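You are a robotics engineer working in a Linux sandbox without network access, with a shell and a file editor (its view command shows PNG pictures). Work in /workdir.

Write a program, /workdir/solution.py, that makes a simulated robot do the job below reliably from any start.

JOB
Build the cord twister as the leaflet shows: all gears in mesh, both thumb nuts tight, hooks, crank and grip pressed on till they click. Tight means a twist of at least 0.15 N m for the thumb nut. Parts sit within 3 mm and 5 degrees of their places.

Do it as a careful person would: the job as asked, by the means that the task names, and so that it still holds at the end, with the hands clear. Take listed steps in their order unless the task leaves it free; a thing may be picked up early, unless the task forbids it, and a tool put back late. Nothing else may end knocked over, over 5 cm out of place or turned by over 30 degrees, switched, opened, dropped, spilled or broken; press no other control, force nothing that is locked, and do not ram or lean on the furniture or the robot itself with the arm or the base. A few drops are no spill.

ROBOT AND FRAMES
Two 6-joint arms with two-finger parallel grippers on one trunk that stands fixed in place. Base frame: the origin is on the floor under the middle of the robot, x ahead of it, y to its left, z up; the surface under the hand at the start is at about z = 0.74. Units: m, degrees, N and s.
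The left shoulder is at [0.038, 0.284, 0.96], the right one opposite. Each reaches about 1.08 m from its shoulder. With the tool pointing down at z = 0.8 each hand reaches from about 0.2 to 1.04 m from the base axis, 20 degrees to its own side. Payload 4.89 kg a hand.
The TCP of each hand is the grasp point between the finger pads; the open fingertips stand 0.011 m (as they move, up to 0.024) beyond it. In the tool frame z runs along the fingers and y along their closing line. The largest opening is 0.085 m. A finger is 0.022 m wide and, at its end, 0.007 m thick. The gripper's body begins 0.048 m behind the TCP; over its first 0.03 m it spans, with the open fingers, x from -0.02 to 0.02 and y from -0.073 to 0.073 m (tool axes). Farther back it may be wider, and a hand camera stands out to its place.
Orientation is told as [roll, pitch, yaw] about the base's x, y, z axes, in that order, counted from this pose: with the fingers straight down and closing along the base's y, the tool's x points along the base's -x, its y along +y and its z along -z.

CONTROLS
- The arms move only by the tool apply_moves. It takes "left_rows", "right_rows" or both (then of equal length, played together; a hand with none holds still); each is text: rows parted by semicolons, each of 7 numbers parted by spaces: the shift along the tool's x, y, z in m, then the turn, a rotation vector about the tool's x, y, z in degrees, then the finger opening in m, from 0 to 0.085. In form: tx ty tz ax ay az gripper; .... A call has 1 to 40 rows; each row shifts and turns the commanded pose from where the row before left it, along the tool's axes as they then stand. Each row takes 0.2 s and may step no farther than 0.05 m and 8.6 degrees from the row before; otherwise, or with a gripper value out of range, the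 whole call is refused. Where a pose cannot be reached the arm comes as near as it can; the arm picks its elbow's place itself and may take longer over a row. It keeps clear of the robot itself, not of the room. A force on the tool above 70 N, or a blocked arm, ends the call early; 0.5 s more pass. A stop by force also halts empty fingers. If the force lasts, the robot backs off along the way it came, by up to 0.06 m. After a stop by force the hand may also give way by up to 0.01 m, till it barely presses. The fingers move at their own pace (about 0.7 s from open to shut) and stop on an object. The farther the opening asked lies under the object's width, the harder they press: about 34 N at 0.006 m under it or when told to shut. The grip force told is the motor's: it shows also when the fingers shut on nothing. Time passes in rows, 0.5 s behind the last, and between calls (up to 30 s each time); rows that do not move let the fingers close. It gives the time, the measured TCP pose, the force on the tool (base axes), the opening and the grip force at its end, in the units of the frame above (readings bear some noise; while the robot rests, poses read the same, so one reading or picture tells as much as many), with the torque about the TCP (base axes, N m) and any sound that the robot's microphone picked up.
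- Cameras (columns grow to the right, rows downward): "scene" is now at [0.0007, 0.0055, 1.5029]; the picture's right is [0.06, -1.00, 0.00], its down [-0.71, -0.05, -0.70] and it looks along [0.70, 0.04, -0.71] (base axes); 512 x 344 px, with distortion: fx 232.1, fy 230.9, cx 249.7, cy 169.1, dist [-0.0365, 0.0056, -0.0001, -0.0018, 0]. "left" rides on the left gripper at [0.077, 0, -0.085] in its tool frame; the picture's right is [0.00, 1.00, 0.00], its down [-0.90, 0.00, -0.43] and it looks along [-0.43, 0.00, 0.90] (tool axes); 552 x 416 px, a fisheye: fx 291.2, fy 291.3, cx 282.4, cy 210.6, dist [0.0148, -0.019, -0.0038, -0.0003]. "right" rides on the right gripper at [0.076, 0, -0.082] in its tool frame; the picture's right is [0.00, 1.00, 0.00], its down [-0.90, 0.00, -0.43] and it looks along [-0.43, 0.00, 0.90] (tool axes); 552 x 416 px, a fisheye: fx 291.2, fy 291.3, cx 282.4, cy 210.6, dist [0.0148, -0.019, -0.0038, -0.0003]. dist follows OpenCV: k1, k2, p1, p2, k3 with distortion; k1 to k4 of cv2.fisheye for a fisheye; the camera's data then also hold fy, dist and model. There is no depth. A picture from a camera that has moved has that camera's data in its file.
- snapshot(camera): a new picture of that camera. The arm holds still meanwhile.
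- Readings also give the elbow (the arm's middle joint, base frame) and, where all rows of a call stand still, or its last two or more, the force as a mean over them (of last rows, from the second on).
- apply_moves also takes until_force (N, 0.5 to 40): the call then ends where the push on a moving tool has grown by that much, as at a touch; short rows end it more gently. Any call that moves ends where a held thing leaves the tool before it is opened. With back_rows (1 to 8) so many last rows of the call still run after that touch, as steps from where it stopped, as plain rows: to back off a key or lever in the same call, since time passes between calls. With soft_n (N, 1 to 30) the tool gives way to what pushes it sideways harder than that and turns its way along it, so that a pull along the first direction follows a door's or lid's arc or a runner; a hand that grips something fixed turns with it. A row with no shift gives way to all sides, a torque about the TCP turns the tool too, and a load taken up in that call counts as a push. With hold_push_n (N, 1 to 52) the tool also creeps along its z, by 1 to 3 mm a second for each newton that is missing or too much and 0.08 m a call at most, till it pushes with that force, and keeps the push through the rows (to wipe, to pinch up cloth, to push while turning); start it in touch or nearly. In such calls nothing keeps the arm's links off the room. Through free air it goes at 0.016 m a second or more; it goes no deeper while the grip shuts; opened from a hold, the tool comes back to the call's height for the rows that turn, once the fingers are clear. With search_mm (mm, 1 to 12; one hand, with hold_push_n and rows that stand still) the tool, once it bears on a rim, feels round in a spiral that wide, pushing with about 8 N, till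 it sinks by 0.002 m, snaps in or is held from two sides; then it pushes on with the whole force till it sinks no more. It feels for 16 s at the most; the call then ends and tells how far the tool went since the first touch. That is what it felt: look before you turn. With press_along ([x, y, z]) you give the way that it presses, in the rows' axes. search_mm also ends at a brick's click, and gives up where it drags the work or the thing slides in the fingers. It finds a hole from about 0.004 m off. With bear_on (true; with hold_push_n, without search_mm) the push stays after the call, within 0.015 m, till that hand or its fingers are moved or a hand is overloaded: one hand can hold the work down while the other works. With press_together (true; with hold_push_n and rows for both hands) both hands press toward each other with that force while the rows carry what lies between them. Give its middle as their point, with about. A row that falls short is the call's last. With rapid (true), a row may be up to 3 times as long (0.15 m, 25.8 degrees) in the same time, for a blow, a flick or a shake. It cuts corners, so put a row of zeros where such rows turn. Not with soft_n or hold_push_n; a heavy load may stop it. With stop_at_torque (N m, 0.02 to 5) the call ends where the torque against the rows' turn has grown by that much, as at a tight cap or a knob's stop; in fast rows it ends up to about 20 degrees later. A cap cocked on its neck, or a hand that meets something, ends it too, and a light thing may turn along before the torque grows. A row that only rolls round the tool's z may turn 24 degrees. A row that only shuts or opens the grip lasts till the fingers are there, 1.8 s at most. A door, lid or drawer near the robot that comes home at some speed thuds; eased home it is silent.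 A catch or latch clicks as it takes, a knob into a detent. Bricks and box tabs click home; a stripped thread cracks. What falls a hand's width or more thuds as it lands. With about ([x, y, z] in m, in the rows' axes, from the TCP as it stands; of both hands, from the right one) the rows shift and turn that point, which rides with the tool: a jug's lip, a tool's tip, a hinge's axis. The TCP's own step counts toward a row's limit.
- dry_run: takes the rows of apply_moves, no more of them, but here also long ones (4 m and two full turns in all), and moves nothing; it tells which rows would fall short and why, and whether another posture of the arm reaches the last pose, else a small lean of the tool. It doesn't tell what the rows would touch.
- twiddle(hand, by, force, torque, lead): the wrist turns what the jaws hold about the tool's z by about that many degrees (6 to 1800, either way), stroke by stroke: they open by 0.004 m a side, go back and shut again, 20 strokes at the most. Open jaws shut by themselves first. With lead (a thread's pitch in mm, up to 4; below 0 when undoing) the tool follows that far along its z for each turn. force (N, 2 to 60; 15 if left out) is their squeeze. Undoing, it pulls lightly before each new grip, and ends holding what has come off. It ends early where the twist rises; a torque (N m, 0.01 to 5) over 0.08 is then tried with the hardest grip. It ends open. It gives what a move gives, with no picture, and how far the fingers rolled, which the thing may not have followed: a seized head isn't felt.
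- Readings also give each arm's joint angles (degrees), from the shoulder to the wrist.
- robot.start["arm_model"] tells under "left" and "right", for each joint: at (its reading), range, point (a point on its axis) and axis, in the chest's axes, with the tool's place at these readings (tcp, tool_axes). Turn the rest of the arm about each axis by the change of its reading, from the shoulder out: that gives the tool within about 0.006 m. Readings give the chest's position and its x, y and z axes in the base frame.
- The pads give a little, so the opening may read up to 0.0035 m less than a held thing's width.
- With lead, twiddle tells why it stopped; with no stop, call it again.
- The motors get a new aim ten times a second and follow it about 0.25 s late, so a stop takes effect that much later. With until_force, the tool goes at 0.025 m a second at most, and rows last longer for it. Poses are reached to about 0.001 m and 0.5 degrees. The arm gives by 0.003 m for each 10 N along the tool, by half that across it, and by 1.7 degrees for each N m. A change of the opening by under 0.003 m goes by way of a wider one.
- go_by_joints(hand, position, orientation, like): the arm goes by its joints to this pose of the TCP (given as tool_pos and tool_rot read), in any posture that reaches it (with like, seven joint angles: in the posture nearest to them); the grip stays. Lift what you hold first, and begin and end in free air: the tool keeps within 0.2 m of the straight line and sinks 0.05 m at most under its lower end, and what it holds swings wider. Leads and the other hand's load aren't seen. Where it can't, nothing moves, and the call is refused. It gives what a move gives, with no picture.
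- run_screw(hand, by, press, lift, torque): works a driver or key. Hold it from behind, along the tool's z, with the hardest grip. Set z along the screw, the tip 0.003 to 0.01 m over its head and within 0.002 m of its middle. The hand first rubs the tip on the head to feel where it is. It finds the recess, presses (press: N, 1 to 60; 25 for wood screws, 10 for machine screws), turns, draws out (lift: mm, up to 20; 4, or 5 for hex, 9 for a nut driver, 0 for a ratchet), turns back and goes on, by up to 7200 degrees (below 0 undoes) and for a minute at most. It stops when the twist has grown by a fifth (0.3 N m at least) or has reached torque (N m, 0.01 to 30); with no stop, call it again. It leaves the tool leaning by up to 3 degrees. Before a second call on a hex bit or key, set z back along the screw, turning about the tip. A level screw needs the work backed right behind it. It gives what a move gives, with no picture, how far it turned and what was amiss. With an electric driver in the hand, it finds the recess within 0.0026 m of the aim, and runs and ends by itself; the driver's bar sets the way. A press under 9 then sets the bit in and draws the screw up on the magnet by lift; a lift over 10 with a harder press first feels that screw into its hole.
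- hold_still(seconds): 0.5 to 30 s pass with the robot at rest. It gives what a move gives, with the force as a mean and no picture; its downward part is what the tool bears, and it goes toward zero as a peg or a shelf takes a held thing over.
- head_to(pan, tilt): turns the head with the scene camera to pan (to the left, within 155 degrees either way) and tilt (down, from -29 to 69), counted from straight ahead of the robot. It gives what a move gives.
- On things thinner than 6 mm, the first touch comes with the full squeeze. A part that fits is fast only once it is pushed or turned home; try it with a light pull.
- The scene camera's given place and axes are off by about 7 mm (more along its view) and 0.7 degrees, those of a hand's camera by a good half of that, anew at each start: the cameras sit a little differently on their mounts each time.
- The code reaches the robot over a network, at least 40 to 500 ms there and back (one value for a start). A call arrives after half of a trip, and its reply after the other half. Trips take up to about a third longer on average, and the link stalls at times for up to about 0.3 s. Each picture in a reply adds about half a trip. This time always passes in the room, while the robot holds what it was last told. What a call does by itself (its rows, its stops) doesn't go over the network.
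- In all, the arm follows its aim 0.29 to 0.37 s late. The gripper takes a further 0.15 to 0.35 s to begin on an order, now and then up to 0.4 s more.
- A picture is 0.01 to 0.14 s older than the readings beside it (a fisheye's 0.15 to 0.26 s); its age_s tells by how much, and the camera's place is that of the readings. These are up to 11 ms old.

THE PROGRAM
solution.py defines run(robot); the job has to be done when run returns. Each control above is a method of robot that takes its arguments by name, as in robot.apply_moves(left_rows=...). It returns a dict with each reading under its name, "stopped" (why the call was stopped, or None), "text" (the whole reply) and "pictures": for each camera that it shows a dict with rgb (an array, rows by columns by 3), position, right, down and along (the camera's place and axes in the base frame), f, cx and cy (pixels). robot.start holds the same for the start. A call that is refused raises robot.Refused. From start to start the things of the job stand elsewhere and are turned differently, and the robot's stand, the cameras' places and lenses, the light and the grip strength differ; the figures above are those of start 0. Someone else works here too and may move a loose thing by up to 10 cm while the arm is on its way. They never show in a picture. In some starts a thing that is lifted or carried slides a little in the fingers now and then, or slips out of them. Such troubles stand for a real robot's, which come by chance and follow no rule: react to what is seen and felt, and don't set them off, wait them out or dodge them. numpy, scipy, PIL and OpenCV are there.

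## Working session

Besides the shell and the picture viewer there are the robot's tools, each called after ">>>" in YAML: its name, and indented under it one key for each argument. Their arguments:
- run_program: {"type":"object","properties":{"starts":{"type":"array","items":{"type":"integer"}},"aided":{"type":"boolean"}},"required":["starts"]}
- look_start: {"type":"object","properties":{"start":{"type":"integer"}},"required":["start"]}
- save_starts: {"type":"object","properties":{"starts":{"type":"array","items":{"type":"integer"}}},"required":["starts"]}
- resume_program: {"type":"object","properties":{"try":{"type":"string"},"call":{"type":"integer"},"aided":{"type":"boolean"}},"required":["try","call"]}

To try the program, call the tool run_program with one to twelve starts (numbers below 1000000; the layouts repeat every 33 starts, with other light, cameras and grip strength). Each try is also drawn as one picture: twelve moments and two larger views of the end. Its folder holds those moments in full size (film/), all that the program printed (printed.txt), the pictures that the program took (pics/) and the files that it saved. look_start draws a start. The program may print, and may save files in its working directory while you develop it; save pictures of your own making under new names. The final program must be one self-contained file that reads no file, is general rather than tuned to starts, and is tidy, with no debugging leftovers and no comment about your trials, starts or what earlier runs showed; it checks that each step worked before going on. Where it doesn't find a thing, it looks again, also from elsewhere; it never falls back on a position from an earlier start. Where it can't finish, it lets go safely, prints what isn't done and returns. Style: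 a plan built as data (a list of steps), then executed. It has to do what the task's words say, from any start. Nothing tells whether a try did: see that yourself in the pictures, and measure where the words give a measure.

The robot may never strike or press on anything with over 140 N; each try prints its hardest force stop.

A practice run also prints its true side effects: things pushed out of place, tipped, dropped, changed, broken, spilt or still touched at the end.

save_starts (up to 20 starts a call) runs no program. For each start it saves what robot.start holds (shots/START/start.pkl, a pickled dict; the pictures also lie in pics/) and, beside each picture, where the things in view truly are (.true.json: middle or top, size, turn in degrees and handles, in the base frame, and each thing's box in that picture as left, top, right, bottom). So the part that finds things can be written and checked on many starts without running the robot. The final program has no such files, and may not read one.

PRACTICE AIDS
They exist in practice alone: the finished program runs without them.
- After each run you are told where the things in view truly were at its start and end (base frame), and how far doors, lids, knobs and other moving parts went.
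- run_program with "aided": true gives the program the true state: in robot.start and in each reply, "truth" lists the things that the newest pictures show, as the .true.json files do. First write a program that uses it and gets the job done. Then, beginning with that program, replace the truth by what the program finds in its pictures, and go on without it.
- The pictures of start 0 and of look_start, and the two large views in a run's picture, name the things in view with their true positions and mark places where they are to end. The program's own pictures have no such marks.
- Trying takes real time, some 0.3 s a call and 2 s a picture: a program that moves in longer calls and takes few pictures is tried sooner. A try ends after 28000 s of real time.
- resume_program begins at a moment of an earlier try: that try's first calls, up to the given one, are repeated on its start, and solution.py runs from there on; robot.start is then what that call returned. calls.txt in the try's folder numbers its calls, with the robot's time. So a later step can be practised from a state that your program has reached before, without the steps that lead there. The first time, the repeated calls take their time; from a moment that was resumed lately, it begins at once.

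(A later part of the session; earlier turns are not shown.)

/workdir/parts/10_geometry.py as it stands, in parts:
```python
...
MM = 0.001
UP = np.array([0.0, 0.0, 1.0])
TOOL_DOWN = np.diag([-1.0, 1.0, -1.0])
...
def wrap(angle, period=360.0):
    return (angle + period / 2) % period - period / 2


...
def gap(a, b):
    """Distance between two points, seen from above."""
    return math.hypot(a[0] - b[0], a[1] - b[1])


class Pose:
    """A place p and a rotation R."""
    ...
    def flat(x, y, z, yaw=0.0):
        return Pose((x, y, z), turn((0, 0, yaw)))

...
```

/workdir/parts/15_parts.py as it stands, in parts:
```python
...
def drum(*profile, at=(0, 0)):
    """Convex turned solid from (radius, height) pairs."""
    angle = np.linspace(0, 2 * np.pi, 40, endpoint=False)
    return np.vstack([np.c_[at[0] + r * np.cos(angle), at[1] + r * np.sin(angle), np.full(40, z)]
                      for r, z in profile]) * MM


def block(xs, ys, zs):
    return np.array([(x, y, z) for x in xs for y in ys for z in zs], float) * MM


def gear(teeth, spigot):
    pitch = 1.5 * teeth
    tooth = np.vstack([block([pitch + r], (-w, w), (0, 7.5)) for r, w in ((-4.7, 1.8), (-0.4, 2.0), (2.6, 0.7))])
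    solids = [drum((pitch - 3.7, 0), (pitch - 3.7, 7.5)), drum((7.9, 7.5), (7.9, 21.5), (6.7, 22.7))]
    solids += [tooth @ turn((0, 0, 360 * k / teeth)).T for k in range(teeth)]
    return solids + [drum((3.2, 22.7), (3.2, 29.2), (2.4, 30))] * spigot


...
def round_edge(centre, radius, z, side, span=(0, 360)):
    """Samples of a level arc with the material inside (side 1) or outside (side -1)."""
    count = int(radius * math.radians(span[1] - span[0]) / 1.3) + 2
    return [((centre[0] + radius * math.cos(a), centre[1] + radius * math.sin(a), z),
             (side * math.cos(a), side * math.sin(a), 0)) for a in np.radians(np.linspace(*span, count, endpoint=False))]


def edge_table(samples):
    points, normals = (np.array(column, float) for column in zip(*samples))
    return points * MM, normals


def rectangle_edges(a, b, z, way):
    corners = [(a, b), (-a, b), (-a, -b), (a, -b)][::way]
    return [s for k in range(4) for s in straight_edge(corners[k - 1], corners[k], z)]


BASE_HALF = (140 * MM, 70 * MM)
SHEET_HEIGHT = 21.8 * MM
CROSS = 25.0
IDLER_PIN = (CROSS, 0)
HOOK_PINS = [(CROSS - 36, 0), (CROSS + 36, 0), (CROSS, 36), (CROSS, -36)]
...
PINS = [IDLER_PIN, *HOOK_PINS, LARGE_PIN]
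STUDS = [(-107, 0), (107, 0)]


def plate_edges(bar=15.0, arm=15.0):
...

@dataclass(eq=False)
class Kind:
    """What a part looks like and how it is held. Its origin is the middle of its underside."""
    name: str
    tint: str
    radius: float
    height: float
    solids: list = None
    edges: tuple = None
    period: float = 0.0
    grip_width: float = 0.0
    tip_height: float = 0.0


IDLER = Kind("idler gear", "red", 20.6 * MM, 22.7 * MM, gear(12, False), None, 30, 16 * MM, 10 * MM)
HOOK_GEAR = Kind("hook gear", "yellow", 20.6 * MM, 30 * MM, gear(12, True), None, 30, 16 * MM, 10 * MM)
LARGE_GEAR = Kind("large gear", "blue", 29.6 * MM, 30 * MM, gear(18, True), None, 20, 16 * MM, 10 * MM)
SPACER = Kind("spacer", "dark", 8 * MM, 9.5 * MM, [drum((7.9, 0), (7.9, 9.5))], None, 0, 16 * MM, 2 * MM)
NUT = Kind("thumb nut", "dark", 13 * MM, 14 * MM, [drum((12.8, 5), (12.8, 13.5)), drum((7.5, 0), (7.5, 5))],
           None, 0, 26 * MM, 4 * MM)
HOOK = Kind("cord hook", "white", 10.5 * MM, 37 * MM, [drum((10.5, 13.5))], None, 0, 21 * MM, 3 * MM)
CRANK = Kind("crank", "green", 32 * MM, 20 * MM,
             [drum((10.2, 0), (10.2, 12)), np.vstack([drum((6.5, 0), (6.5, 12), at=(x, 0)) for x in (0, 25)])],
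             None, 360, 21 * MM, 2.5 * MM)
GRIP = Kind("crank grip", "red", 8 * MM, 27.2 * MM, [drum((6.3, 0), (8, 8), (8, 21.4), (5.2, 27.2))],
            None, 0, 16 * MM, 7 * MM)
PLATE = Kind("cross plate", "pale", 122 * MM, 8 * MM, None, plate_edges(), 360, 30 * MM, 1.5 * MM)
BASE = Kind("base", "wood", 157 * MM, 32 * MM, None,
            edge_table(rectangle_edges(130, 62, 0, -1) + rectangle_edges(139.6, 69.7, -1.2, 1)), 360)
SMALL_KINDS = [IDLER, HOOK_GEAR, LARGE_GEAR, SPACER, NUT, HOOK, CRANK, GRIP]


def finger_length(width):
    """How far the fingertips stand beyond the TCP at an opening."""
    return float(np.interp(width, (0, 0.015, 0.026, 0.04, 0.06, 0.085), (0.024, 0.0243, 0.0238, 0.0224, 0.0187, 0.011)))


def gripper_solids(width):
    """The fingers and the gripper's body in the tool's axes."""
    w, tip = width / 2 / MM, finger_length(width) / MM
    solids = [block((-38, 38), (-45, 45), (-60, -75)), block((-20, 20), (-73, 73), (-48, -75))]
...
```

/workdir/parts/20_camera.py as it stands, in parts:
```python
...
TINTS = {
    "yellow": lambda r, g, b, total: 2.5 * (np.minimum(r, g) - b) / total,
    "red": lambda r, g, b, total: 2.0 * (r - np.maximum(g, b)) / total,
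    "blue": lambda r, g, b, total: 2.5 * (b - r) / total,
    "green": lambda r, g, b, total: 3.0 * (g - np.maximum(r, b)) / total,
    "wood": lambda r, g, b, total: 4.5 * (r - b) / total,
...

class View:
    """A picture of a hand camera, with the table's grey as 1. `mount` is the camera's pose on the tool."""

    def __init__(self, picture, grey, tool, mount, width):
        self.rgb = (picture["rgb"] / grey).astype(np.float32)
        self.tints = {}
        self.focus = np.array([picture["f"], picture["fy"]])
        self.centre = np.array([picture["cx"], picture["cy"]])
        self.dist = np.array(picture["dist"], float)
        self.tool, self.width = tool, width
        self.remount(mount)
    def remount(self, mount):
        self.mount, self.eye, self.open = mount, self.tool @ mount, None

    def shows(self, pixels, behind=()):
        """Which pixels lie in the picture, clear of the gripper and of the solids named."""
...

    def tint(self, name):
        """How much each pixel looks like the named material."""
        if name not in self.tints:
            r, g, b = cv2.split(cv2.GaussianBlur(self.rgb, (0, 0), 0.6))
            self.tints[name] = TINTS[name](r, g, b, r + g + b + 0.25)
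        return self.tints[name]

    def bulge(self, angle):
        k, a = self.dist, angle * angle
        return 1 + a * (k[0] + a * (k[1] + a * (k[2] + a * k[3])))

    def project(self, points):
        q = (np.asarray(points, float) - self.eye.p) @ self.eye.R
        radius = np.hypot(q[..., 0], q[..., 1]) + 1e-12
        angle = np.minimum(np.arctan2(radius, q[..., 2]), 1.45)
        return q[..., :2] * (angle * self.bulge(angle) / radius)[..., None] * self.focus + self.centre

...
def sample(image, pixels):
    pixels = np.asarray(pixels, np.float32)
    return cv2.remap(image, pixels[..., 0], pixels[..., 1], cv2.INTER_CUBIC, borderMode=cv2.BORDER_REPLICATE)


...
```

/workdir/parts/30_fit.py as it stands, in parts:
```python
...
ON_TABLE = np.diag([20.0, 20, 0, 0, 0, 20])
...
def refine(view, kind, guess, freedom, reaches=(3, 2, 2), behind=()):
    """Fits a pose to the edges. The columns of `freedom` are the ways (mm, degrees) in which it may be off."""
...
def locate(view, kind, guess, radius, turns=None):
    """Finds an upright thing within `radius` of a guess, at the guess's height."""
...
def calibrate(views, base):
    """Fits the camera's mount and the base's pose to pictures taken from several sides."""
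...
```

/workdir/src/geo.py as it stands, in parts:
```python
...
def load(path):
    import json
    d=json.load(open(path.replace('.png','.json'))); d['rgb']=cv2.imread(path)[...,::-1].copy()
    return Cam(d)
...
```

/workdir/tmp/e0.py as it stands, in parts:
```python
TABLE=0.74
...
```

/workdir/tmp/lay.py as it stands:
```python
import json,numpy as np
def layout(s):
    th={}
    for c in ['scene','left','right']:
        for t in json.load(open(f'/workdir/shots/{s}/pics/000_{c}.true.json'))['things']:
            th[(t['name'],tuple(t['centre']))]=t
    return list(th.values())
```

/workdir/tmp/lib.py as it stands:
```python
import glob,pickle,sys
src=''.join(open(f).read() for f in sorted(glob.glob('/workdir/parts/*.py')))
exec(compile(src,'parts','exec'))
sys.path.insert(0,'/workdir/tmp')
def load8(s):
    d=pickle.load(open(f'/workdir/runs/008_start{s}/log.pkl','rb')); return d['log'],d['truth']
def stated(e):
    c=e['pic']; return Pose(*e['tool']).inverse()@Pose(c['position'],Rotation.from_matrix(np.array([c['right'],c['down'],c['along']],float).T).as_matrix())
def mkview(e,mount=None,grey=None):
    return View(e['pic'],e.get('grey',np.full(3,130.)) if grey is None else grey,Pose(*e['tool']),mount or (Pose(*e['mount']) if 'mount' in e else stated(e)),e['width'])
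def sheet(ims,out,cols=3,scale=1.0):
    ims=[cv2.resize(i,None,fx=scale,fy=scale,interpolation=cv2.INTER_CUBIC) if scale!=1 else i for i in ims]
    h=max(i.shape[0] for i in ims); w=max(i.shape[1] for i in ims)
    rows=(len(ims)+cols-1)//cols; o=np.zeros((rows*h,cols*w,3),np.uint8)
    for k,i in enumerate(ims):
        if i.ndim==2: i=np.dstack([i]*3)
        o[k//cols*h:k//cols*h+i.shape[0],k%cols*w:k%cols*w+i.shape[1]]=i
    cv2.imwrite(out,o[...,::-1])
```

View /workdir/tmp/m.png

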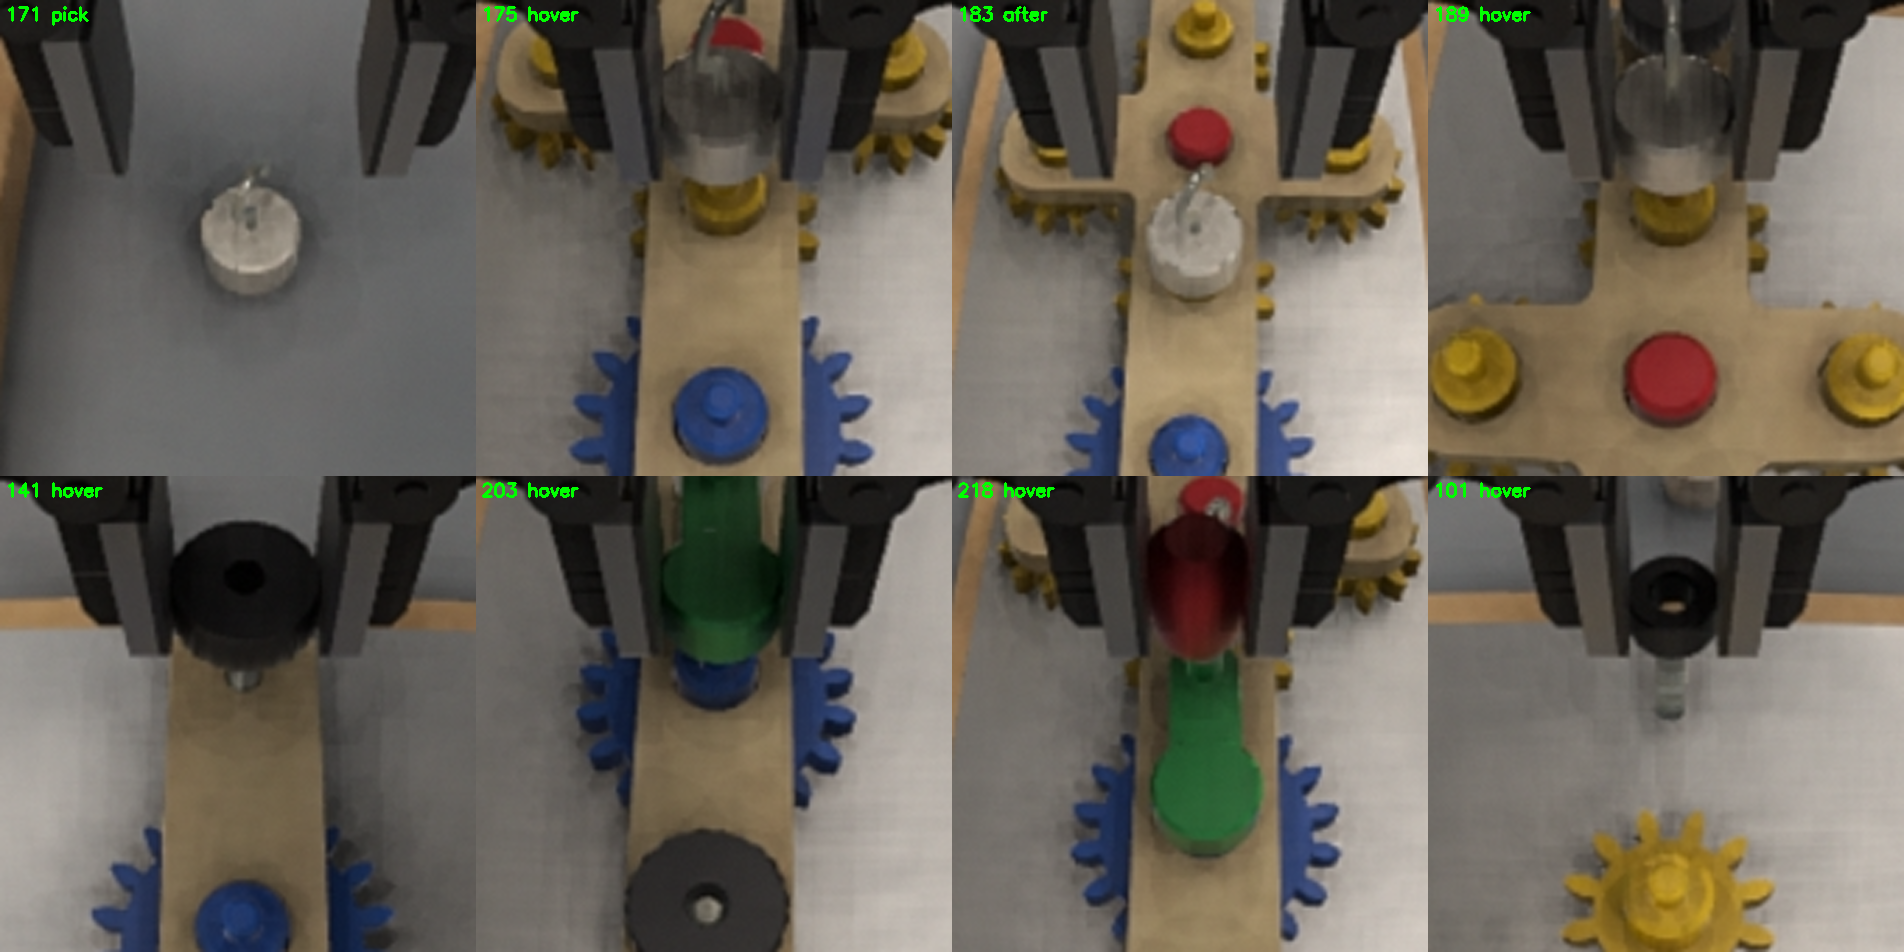

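```bash
cd /workdir && grep -h -A22 '"plate rest"' shots/*/pics/*.true.json | tr -d ' \n' | cut -c1-260; echo; python3 - <<'E'
import glob,json
for f in sorted(glob.glob('/workdir/shots/*/pics/*.true.json')):
    for t in json.load(open(f))['things']:
        if t['name']=='plate rest': print(t); break
    else: continue
    break
E
python3 - <<'E'
p='/workdir/parts/15_parts.py'; s=open(p).read()
a=s.index('@dataclass(eq=False)\nclass Kind')
s=s[:a]+'''@dataclass
class Grasp:
    """Where the fingers close: the spot on the part, its width there, and the tool's yaws on it (None for any)."""
    width: float
    spot: tuple = (0, 0)
    yaws: tuple = None


@dataclass(eq=False)
class Kind:
    """What a part looks like and how it is held. Its origin is the middle of its underside."""
    name: str
    tint: str
    radius: float
    height: float
    solids: list = None
    edges: tuple = None
    period: float = 0.0
    tip_height: float = 0.0
    grasps: list = None
    on_table: "Kind" = None

    def shell(self):
        """Points all over the part, for keeping clear of it."""
        return np.vstack(self.solids) if self.solids else self.edges[0]


def gear_kind(name, tint, teeth, spigot):
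    return Kind(name, tint, (1.5 * teeth + 2.6) * MM, (30 if spigot else 22.7) * MM, gear(teeth, spigot),
                period=360 / teeth, tip_height=10.5 * MM, grasps=[Grasp(16 * MM)])


IDLER = gear_kind("idler gear", "red", 12, False)
HOOK_GEAR = gear_kind("hook gear", "yellow", 12, True)
LARGE_GEAR = gear_kind("large gear", "blue", 18, True)
SPACER = Kind("spacer", "dark", 8 * MM, 9.5 * MM, [drum((7.9, 0), (7.9, 9.5))],
              tip_height=2 * MM, grasps=[Grasp(16 * MM)])
NUT = Kind("thumb nut", "dark", 13 * MM, 14 * MM, [drum((12.8, 5), (12.8, 13.5)), drum((7.5, 0), (7.5, 5))],
           tip_height=3 * MM, grasps=[Grasp(26 * MM)])
HOOK = Kind("cord hook", "neutral", 10.5 * MM, 37 * MM, [drum((10.5, 0), (10.5, 13.5))],
            tip_height=3 * MM, grasps=[Grasp(21 * MM)],
            on_table=Kind("top of a cord hook", "white", 10.5 * MM, 14 * MM, [drum((10.5, 13.5))]))
CRANK = Kind("crank", "green", 32 * MM, 20 * MM,
             [drum((10.2, 0), (10.2, 12)), np.vstack([drum((6.5, 0), (6.5, 12), at=(x, 0)) for x in (0, CRANK_ARM)])],
             period=360, tip_height=2.5 * MM,
             grasps=[Grasp(21 * MM, yaws=(0, 180)), Grasp(42 * MM, (10.6, 0), (90, -90))])
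GRIP = Kind("crank grip", "red", 8 * MM, 27.2 * MM, [drum((6.3, 0), (8, 8), (8, 21.4), (5.2, 27.2))],
            tip_height=7 * MM, grasps=[Grasp(16 * MM)])
PLATE = Kind("cross plate", "pale", 122 * MM, 8 * MM, edges=plate_edges(), period=360, tip_height=1.5 * MM,
             grasps=[Grasp(30 * MM, (-7, 0), (0, 180))] + [Grasp(30 * MM, (CROSS, v), (90, -90)) for v in (34, -34)])
BASE = Kind("base", "wood", 157 * MM, 32 * MM, period=360,
            edges=edge_table(rectangle_edges(130, 62, 0, -1) + rectangle_edges(139.6, 69.7, -1.2, 1)))
SMALL_KINDS = [IDLER, HOOK_GEAR, LARGE_GEAR, SPACER, NUT, HOOK, CRANK, GRIP]


'''+s[s.index('def finger_length'):]
s=s.replace("STUDS = [(-107, 0), (107, 0)]\n","STUDS = [(-107, 0), (107, 0)]\nCRANK_ARM = 25.0\n").replace("BASE_HALF = (140 * MM, 70 * MM)\n","TABLE = 0.74\nREST_HEIGHT = 16 * MM\nBASE_HALF = (140 * MM, 70 * MM)\n")
open(p,'w').write(s)
p='/workdir/parts/20_camera.py'; s=open(p).read()
s=s.replace('''    "dark":''','''    "neutral": lambda r, g, b, total: 4.5 * (b - r) / total,
    "dark":''')
s=s.replace('''

class View:''','''

def tint_of(rgb, name):
    """How much each pixel looks like the named material."""
    r, g, b = cv2.split(cv2.GaussianBlur(np.maximum(rgb, 0), (0, 0), 0.6))
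    return TINTS[name](r, g, b, r + g + b + 0.25)


class View:''')
a=s.index('    def tint(self'); b=s.index('    def bulge')
s=s[:a]+'''    def tint(self, name):
        if name not in self.tints:
            self.tints[name] = tint_of(self.rgb, name)
        return self.tints[name]

'''+s[b:]
open(p,'w').write(s)
E
cat > parts/35_survey.py <<'E'
# ------------------------------------------------------------------ finding things on the table

CELL = 2 * MM
GRID = np.stack(np.meshgrid(np.arange(0.46, 1.16, CELL), np.arange(-0.82, 0.72, CELL), indexing="ij"), -1)
FOUND = 0.6


@dataclass(eq=False)
class Thing:
    kind: Kind
    pose: Pose


def on_plane(places, z):
    return np.concatenate([places, np.full((*places.shape[:-1], 1), z)], -1)


def cells(points):
    """The cells of the grid that points lie in, as an index."""
    k = np.round((np.asarray(points)[..., :2] - GRID[0, 0]) / CELL).astype(int)
    return tuple(np.moveaxis(np.clip(k, 0, np.array(GRID.shape[:2]) - 1), -1, 0))


def table_colour(view):
    middle = GRID[(np.abs(GRID - (0.8, 0)) < (0.18, 0.5)).all(-1)][::7]
    pixels = view.project(on_plane(middle, TABLE))
    return np.median(sample(view.rgb, pixels[None, view.shows(pixels)])[0], 0)


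def mosaic(views, z):
    """The pictures laid on a level plane, the nearer ones counting more."""
    points, colour, total = on_plane(GRID, z), 0.0, 1e-9
    for view in views:
        pixels = view.project(points)
        weight = view.shows(pixels) / np.linalg.norm(points - view.eye.p, axis=2) ** 6
        colour, total = colour + sample(view.rgb, pixels) * weight[..., None], total + weight
    return (colour / total[..., None]).astype(np.float32)


def rim_contrast(tint, points, normals, depth):
    """For each cell, how much the tint falls across an outline centred there."""
    half = int(np.abs(points[:, :2]).max() / CELL + depth / CELL) + 2
    kernel = np.zeros((2 * half + 1,) * 2, np.float32)
    for sign in (1, -1):
        k = np.round((points - sign * depth * normals)[:, :2] / CELL).astype(int) + half
        np.add.at(kernel, (k[:, 0], k[:, 1]), sign / len(points))
    return cv2.filter2D(tint, -1, kernel)


def nearest_views(views, point, count=3):
    showing = [view for view in views if view.shows(view.project(point))]
    return sorted(showing, key=lambda view: np.linalg.norm(view.eye.p - point))[:count]


def find_large(views, kind, heights):
    """The pose of the base or the plate, at whichever of the heights fits best, and how well it fits."""
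    top = kind.edges[0][:, 2].max()
    fits = []
    for z in heights:
        tint = np.clip(cv2.GaussianBlur(tint_of(mosaic(views, z + top), "wood"), (0, 0), 1.2), 0, 0.5)
        yaws = np.arange(0, 180 if kind is BASE else 360, 3)
        peaks = [cv2.minMaxLoc(rim_contrast(tint, *(Pose.flat(0, 0, 0, yaw)(e) for e in kind.edges), 4 * MM))
                 for yaw in yaws]
        best = int(np.argmax([peak[1] for peak in peaks]))
        guess = Pose.flat(*GRID[peaks[best][3][::-1]], z, yaws[best])
        fits += [refine(view, kind, guess, ON_TABLE, (6, 4, 3, 2)) for view in nearest_views(views, guess.p)]
    return max(fits, key=lambda fit: fit[1], default=(None, 0.0))


def facing_pins(views, base):
    """The base's pose, turned by half a turn if its pins stand the other way round."""
    def roughness(pose):
        ring = drum((1, 6), (3, 6), (5, 6))
        patches = np.array([pose(ring + (u * MM, v * MM, 0)) for u, v in (IDLER_PIN, *HOOK_PINS[2:])])
        return sum((sample(view.tint("white"), view.project(patches)).std(1)
                    * view.shows(view.project(patches)).all(1)).sum() for view in views)

    return max(base, base @ Pose.flat(0, 0, 0, 180), key=roughness)


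def confirm(views, kind, guess):
    """Fits an upright part near a guess. Its quality is how well the nearest views agree with it."""
    near = nearest_views(views, guess.p + UP * 8 * MM)
    if not near:
        return guess, 0.0
    looks = kind.on_table or kind
    pose, quality = locate(near[0], looks, guess, 16 * MM if kind is CRANK else 6 * MM)
    if quality < 0.4:
        return pose, quality
    others = [refine(view, looks, pose, np.diag([0.5, 0.5, 0, 0, 0, 2]), (2,))[1] for view in near[1:]]
    return pose, float(np.mean([quality] + sorted(others)[-1:]))


def find_small(views, wanted, z, allowed):
    """Upright small parts at height z, in the allowed cells. `wanted` tells how many of each kind there can be."""
    picture, fits = mosaic(views, z + 8 * MM), []
    for kind, count in wanted.items():
        radius = 9 * MM if kind is CRANK else min(kind.radius, 0.75 * kind.radius + 2.5 * MM)
        tint = cv2.GaussianBlur(tint_of(picture, (kind.on_table or kind).tint), (0, 0), 0.8)
        score = rim_contrast(tint, *edge_table(round_edge((0, 0), radius / MM, 0, 1)), 4 * MM) * allowed
        for _ in range(count + 6):
            _, peak, _, cell = cv2.minMaxLoc(score)
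            if peak < 0.1:
                break
            cv2.circle(score, cell, int(2 * radius / CELL), 0.0, -1)
            fits.append((kind, *confirm(views, kind, Pose.flat(*GRID[cell[::-1]], z))))
    things = []
    for kind, pose, quality in sorted(fits, key=lambda fit: -fit[2]):
        apart = all(gap(pose.p, thing.pose.p) > 15 * MM for thing in things)
        if quality > FOUND and apart and sum(thing.kind is kind for thing in things) < wanted[kind]:
            things.append(Thing(kind, pose))
    return things


def table_top(views):
    """The cells that belong to the table: the largest grey patch with all that it encloses."""
    picture = cv2.GaussianBlur(mosaic(views, TABLE), (0, 0), 1.5)
    level = picture.mean(2)
    grey = (level > 0.55) & (level < 1.35) & (np.ptp(picture, axis=2) < 0.1 * level)
    grey = cv2.morphologyEx(grey.astype(np.uint8), cv2.MORPH_OPEN, np.ones((7, 7), np.uint8))
    rim = max(cv2.findContours(grey, cv2.RETR_EXTERNAL, cv2.CHAIN_APPROX_SIMPLE)[0], key=cv2.contourArea)
    return cv2.fillPoly(np.zeros_like(grey), [rim], 1)


E
cat > tmp/b1.py <<'E'
exec(open('/workdir/tmp/lib.py').read())
import time
from lay import layout
np.set_printoptions(precision=2,suppress=True,linewidth=200)
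WANT={IDLER:1,HOOK_GEAR:4,LARGE_GEAR:1,SPACER:2,NUT:2,HOOK:4,CRANK:1,GRIP:1}
ims=[]
for s in (0,2,4,6,9,12):
    log,truth=load8(s); st=pickle.load(open(f'/workdir/shots/{s}/start.pkl','rb')); t0=time.time()
    V={}; C={}
    for h in ('left','right'):
        ang=Rotation.from_euler('xyz',st[h+'_tool_rot'],degrees=True); e0=dict(pic=st['pictures'][h],tool=(st[h+'_tool_pos'],ang.as_matrix()@TOOL_DOWN),width=0.085)
        grey=table_colour(mkview(e0,None,np.ones(3)))
        V[h]=[mkview(e,stated(e0),grey) for e in log if e['hand']==h and e['tag']=='survey']
        C[h]=[mkview(e,stated(e0),grey) for e in log if e['hand']==h and e['tag']=='cal']
    views=V['left']+V['right']
    base,q=find_large(views,BASE,[TABLE+SHEET_HEIGHT]); b=[t for t in truth if t['name']=='twister base'][0]
    for h in V:
        m,base,q2=calibrate(C[h],base)
        for v in V[h]: v.remount(m)
    base=facing_pins(C['left']+C['right'],base)
    print(s,'base',round(q,2),round(q2,2),(base.p[:2]-b['centre'][:2])*1000,round(wrap(base.yaw-b['yaw']),1),round(time.time()-t0,1))
    pl,q=find_large(views,PLATE,[TABLE+REST_HEIGHT,TABLE]); b=[t for t in truth if t['name']=='cross plate'][0]
    print(' plate',round(q,2),(pl.p-b['centre'])*1000,round(wrap(pl.yaw-b['yaw']),1),round(time.time()-t0,1))
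    top=table_top(views)
    _c=confirm; QS=[]
    def confirm(views,kind,guess):
        p,q=_c(views,kind,guess); QS.append((kind,p,q)); return p,q
    things=find_small(views,WANT,TABLE,np.ones(top.shape,np.float32)); confirm=_c
    T=truth+layout(s); out=[]
    for th in things:
        d=min([gap(t['centre'],th.pose((0.0107*(th.kind is CRANK),0,0))) for t in T if t['name']==th.kind.name]+[9]); q=[x[2] for x in QS if x[1] is th.pose][0]
        out.append(f"{th.kind.name[-6:]} {q:.2f} {d*1000:.0f}")
    print(' ',len(things),out,round(time.time()-t0,1))
    print('  rejected',[(k.name,p.p[:2],round(q,2)) for k,p,q in QS if q>0.45 and not any(p is t.pose for t in things)])
    im=np.clip(mosaic(views,TABLE)*140,0,255).astype(np.uint8); cv2.drawContours(im,cv2.findContours(top,0,1)[0],-1,(255,0,0),1)
    for th in things: cv2.circle(im,tuple(int(c) for c in cells(th.pose.p)[::-1]),int(th.kind.radius/CELL)+3,(0,255,0),1)
    ims.append(im[::-1,::-1])
sheet(ims,'/workdir/tmp/m.png',2,1.2)
E
python3 tmp/b1.py
```

```text
0 base 0.99 0.99 [0.03 0.04] -0.0 3.7
 plate 0.26 [ -79.52 -328.58   -4.  ] -175.8 9.4
  8 ['k grip 1.00 9000', 'r gear 0.94 0', 'e gear 0.93 1', 'crank 0.92 0', 'k gear 0.91 1', 'k gear 0.85 1', 'k gear 0.82 1', 'k gear 0.78 1'] 13.6
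  rejected [('crank', array([ 0.91, -0.23]), 0.92), ('crank grip', array([ 0.64, -0.08]), 0.48)]
2 base 1.0 0.99 [ 0.06 -0.03] 0.1 3.7
 plate 0.26 [ -26.37 -321.4    -4.  ] 108.2 9.9
  8 ['k grip 1.00 9000', 'r gear 0.95 1', 'e gear 0.94 1', 'crank 0.92 9000', 'k gear 0.91 1', 'k gear 0.91 1', 'k gear 0.90 0', 'k gear 0.89 1'] 14.5
  rejected [('crank', array([ 0.65, -0.23]), 0.91)]
4 base 1.0 0.99 [-0.43 -0.14] 0.3 3.7
 plate 0.28 [ -15.07 -478.91   -4.  ] -91.3 9.2
  8 ['k grip 1.00 9000', 'e gear 0.96 0', 'r gear 0.94 1', 'k gear 0.93 1', 'crank 0.93 9000', 'k gear 0.91 0', 'k gear 0.90 1', 'k gear 0.87 1'] 13.2
  rejected [('crank', array([ 0.74, -0.42]), 0.55)]
6 base 0.93 0.99 [-0.09  0.45] 0.2 3.6
 plate 0.3 [ -38.82 -326.48  -20.  ] -170.9 9.3
  8 ['k grip 1.00 9000', 'r gear 0.96 0', 'e gear 0.96 1', 'crank 0.95 9000', 'k gear 0.93 1', 'k gear 0.93 0', 'k gear 0.91 1', 'k gear 0.87 0'] 13.4
  rejected [('crank', array([ 0.73, -0.46]), 0.94), ('crank grip', array([ 0.72, -0.14]), 0.45)]
9 base 0.95 0.99 [-0.1  -0.06] 0.0 3.5
 plate 0.27 [ -80.29 -293.96   -4.  ] 16.9 9.2
  8 ['k grip 1.00 9000', 'crank 0.96 9000', 'r gear 0.96 1', 'e gear 0.93 0', 'k gear 0.91 0', 'k gear 0.88 1', 'k gear 0.87 0', 'k gear 0.82 1'] 13.1
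  rejected [('crank', array([ 1.  , -0.14]), 0.56), ('crank grip', array([0.69, 0.07]), 0.47)]
12 base 1.0 0.97 [ 0.03 -0.38] 0.2 3.5
 plate 0.29 [ -83.06 -175.73   -4.  ] 76.7 9.2
  8 ['k grip 1.00 9000', 'r gear 0.94 0', 'e gear 0.94 1', 'k gear 0.92 0', 'k gear 0.92 1', 'crank 0.92 9000', 'k gear 0.90 1', 'k gear 0.88 1'] 13.3
  rejected [('crank', array([0.68, 0.01]), 0.92)]
```

View /workdir/tmp/m.png

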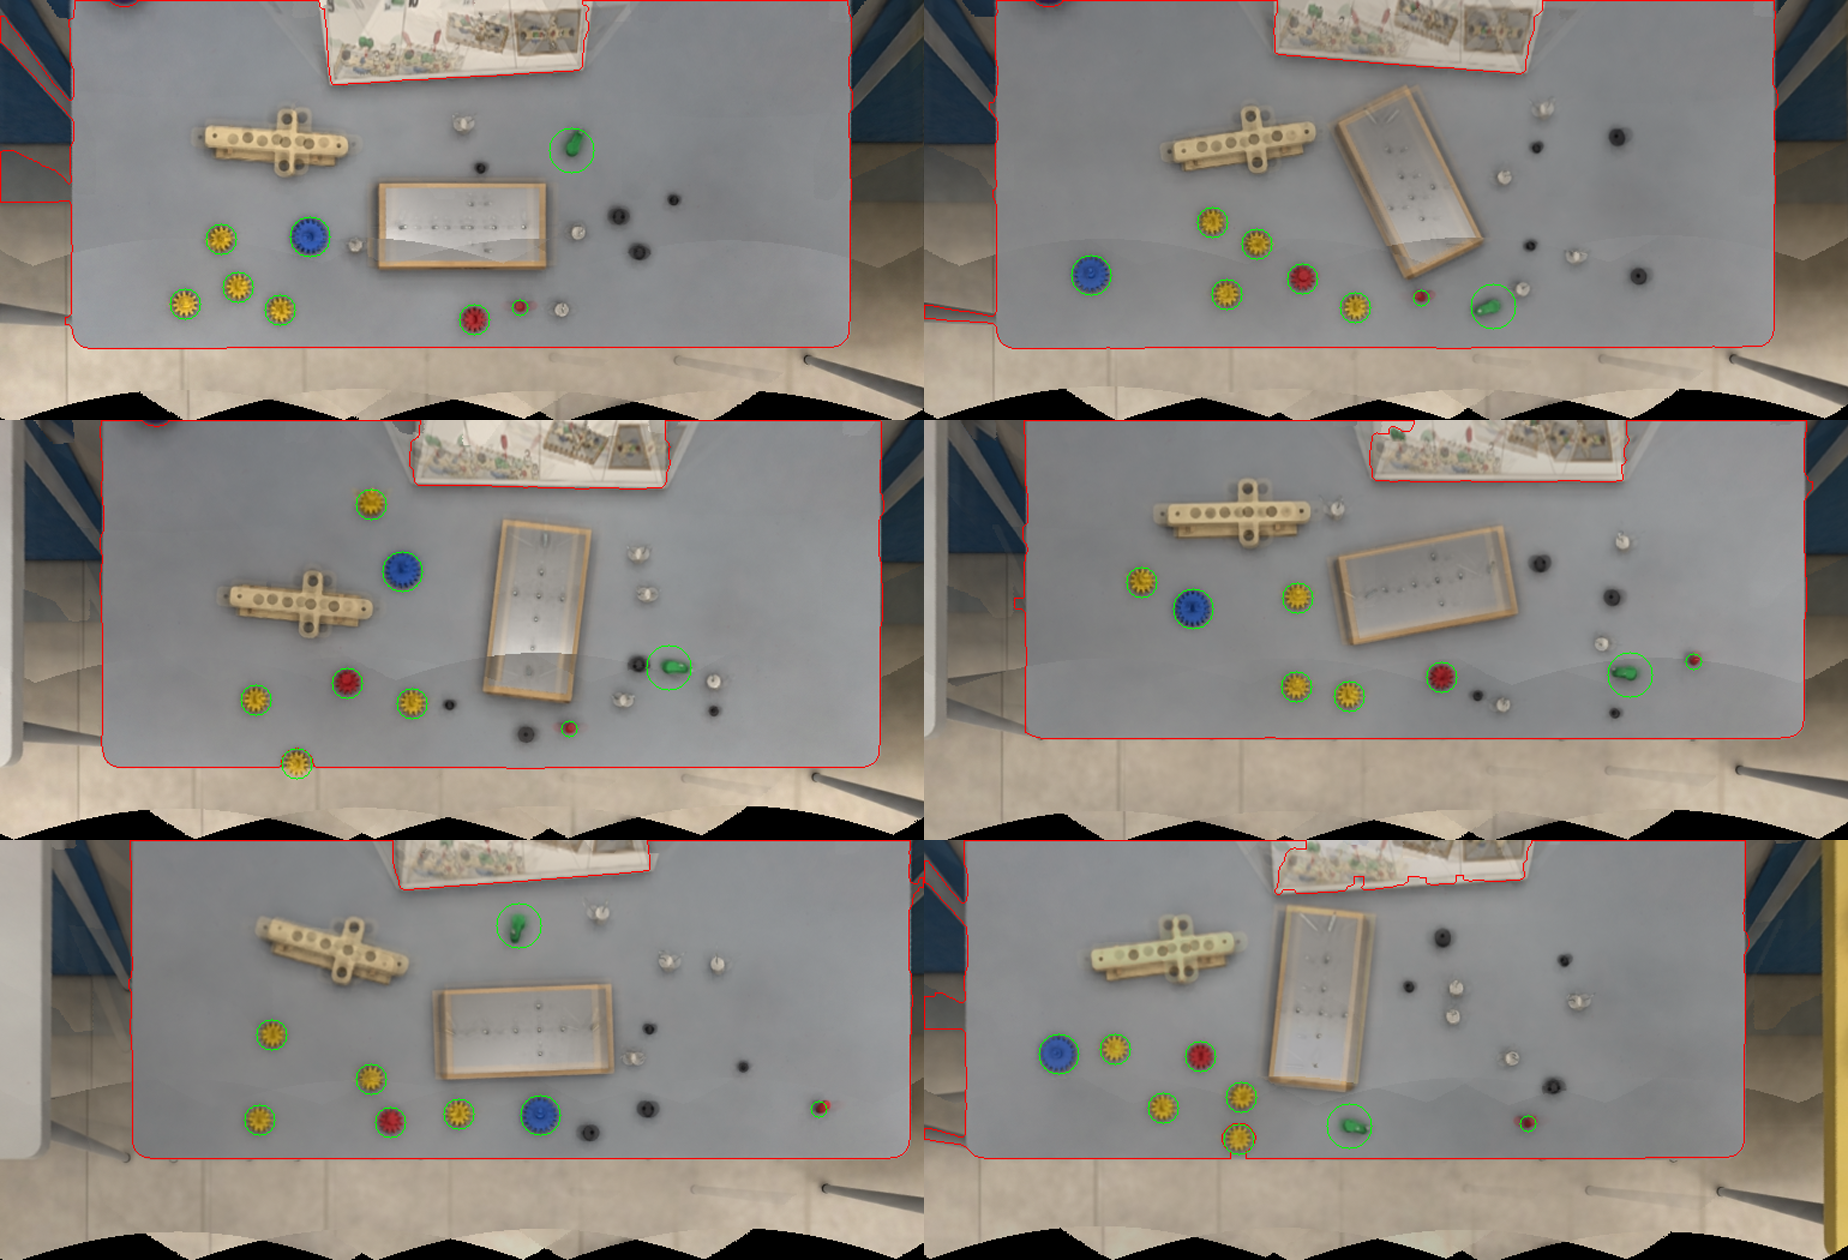

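```bash
cd /workdir && python3 - <<'E'
p='/workdir/parts/35_survey.py'; s=open(p).read()
s=s.replace('''def find_large(views, kind, heights):''','''def footprint(points, margin):
    """The cells within a margin of the points' hull."""
    hull = cv2.convexHull(np.stack(cells(points)[::-1], -1).astype(np.int32))
    outside = cv2.fillConvexPoly(np.ones(GRID.shape[:2], np.uint8), hull, 0)
    return cv2.distanceTransform(outside, cv2.DIST_L2, 5) * CELL <= margin


def depth_in(area):
    """How far each cell lies inside an area (or, below zero, outside it)."""
    inside, outside = (cv2.distanceTransform(side.astype(np.uint8), cv2.DIST_L2, 5) for side in (area, ~area))
    return (inside - outside) * CELL


def find_large(views, kind, heights, allowed):''')
s=s.replace('''tint_of(mosaic(views, z + top), "wood"), (0, 0), 1.2), 0, 0.5)''','''tint_of(mosaic(views, z + top), kind.tint), (0, 0), 1.2), 0, 0.6)''')
s=s.replace('''for e in kind.edges), 4 * MM))
                 for yaw in yaws]''','''for e in kind.edges), 4 * MM),
                               allowed.astype(np.uint8)) for yaw in yaws]''')
s=s.replace("4 * MM) * allowed\n","4 * MM)\n        score[~allowed] = 0\n")
s=s.replace("return cv2.fillPoly(np.zeros_like(grey), [rim], 1)","return cv2.fillPoly(np.zeros_like(grey), [rim], 1) > 0")
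open(p,'w').write(s)
p='/workdir/tmp/b1.py'; s=open(p).read()
s=s.replace("base,q=find_large(views,BASE,[TABLE+SHEET_HEIGHT])","top=table_top(views); base,q=find_large(views,BASE,[TABLE+SHEET_HEIGHT],depth_in(top)>-0.1)")
s=s.replace("[TABLE+REST_HEIGHT,TABLE])","[TABLE+REST_HEIGHT,TABLE],(depth_in(top)>-0.03)&~footprint(base(BASE.shell()),0.02))")
s=s.replace("np.ones(top.shape,np.float32)","(depth_in(top)>-0.045)&~footprint(base(BASE.shell()),0.004)&~footprint(pl(block((-121,121),(-15,15),[0])),0.004)")
s=s.replace("findContours(top,","findContours(top.astype(np.uint8),")
open(p,'w').write(s)
E
python3 tmp/b1.py
```

```text
0 base 0.99 0.99 [0.03 0.04] -0.0 4.3
 plate 0.99 [ 0.85  0.   -4.  ] -0.1 10.0
  16 ['spacer 1.00 0', 'spacer 1.00 0', 'mb nut 1.00 0', 'mb nut 1.00 0', 'd hook 1.00 1', 'd hook 1.00 258', 'k grip 1.00 9000', 'd hook 0.98 1', 'd hook 0.95 0', 'r gear 0.94 0', 'e gear 0.93 1', 'crank 0.92 0', 'k gear 0.91 1', 'k gear 0.85 1', 'k gear 0.82 1', 'k gear 0.78 1'] 14.3
  rejected [('spacer', array([ 1.12, -0.71]), 0.47), ('spacer', array([ 0.56, -0.63]), 0.74), ('thumb nut', array([ 1.13, -0.7 ]), 0.5), ('crank', array([ 0.91, -0.23]), 0.92), ('crank grip', array([ 0.64, -0.08]), 0.48)]
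2 base 1.0 0.99 [ 0.06 -0.03] 0.1 4.2
 plate 1.0 [-0.44  0.68 -4.  ] 0.1 10.2
  16 ['k grip 1.00 9000', 'd hook 0.98 1', 'mb nut 0.98 0', 'mb nut 0.98 1', 'd hook 0.97 1', 'r gear 0.95 1', 'd hook 0.95 1', 'e gear 0.94 1', 'crank 0.93 9000', 'spacer 0.92 2', 'k gear 0.91 1', 'k gear 0.91 1', 'd hook 0.90 1', 'k gear 0.90 0', 'k gear 0.89 1', 'spacer 0.88 1'] 14.9
  rejected [('spacer', array([ 0.93, -0.44]), 0.5), ('spacer', array([ 1.13, -0.71]), 0.59), ('spacer', array([0.89, 0.16]), 0.61), ('spacer', array([ 0.56, -0.63]), 0.76), ('crank', array([ 0.65, -0.23]), 0.91)]
4 base 1.0 0.99 [-0.43 -0.14] 0.3 4.1
 plate 1.0 [ 0.48 -0.84 -4.  ] -0.3 9.8
  16 ['spacer 1.00 1', 'spacer 1.00 0', 'mb nut 1.00 0', 'mb nut 1.00 1', 'd hook 1.00 1', 'k grip 1.00 9000', 'd hook 0.99 1', 'd hook 0.97 2', 'd hook 0.97 1', 'e gear 0.96 0', 'r gear 0.94 1', 'k gear 0.93 1', 'crank 0.93 9000', 'k gear 0.91 0', 'k gear 0.90 1', 'k gear 0.87 1'] 14.2
  rejected [('spacer', array([0.89, 0.2 ]), 0.53), ('spacer', array([ 0.56, -0.64]), 0.77), ('spacer', array([0.81, 0.2 ]), 0.54), ('crank', array([ 0.74, -0.42]), 0.55)]
6 base 0.93 0.99 [-0.09  0.45] 0.2 4.1
 plate 1.0 [ 0.25 -0.01 -4.  ] 0.1 9.7
  16 ['spacer 1.00 0', 'spacer 1.00 0', 'mb nut 1.00 0', 'mb nut 1.00 1', 'k grip 1.00 9000', 'd hook 0.99 1', 'd hook 0.98 0', 'r gear 0.96 0', 'd hook 0.96 0', 'e gear 0.96 1', 'd hook 0.96 1', 'crank 0.95 9000', 'k gear 0.93 1', 'k gear 0.93 0', 'k gear 0.91 1', 'k gear 0.87 0'] 13.8
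  rejected [('spacer', array([ 0.91, -0.31]), 0.51), ('spacer', array([ 0.86, -0.42]), 0.56), ('spacer', array([ 0.92, -0.31]), 0.59), ('crank', array([ 0.73, -0.46]), 0.94), ('crank grip', array([ 0.72, -0.14]), 0.45)]
9 base 0.95 0.99 [-0.1  -0.06] 0.0 4.2
 plate 1.0 [-0.07 -0.3  -4.  ] -0.3 9.7
  16 ['spacer 1.00 1', 'spacer 1.00 1', 'mb nut 1.00 1', 'mb nut 1.00 1', 'd hook 1.00 1', 'k grip 1.00 9000', 'd hook 0.99 0', 'd hook 0.97 1', 'crank 0.97 9000', 'r gear 0.95 1', 'e gear 0.93 0', 'd hook 0.92 1', 'k gear 0.90 0', 'k gear 0.89 1', 'k gear 0.88 0', 'k gear 0.83 1'] 13.8
  rejected [('spacer', array([0.94, 0.15]), 0.46), ('spacer', array([ 0.71, -0.36]), 0.49), ('spacer', array([ 0.71, -0.36]), 0.49), ('thumb nut', array([ 1.11, -0.8 ]), 0.56), ('crank', array([ 1.  , -0.14]), 0.56), ('crank grip', array([0.69, 0.07]), 0.47)]
12 base 1.0 0.97 [ 0.03 -0.38] 0.2 4.2
 plate 0.98 [-0.14 -0.25 -4.  ] 0.1 9.9
  16 ['spacer 1.00 1', 'k grip 1.00 9000', 'mb nut 0.98 1', 'd hook 0.97 1', 'spacer 0.96 0', 'd hook 0.95 1', 'r gear 0.94 0', 'e gear 0.94 1', 'mb nut 0.94 1', 'd hook 0.94 1', 'k gear 0.92 0', 'k gear 0.92 1', 'crank 0.92 9000', 'k gear 0.90 1', 'd hook 0.89 1', 'k gear 0.88 1'] 14.2
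  rejected [('spacer', array([ 0.99, -0.14]), 0.56), ('spacer', array([ 0.75, -0.33]), 0.46), ('crank', array([0.68, 0.01]), 0.92)]
```

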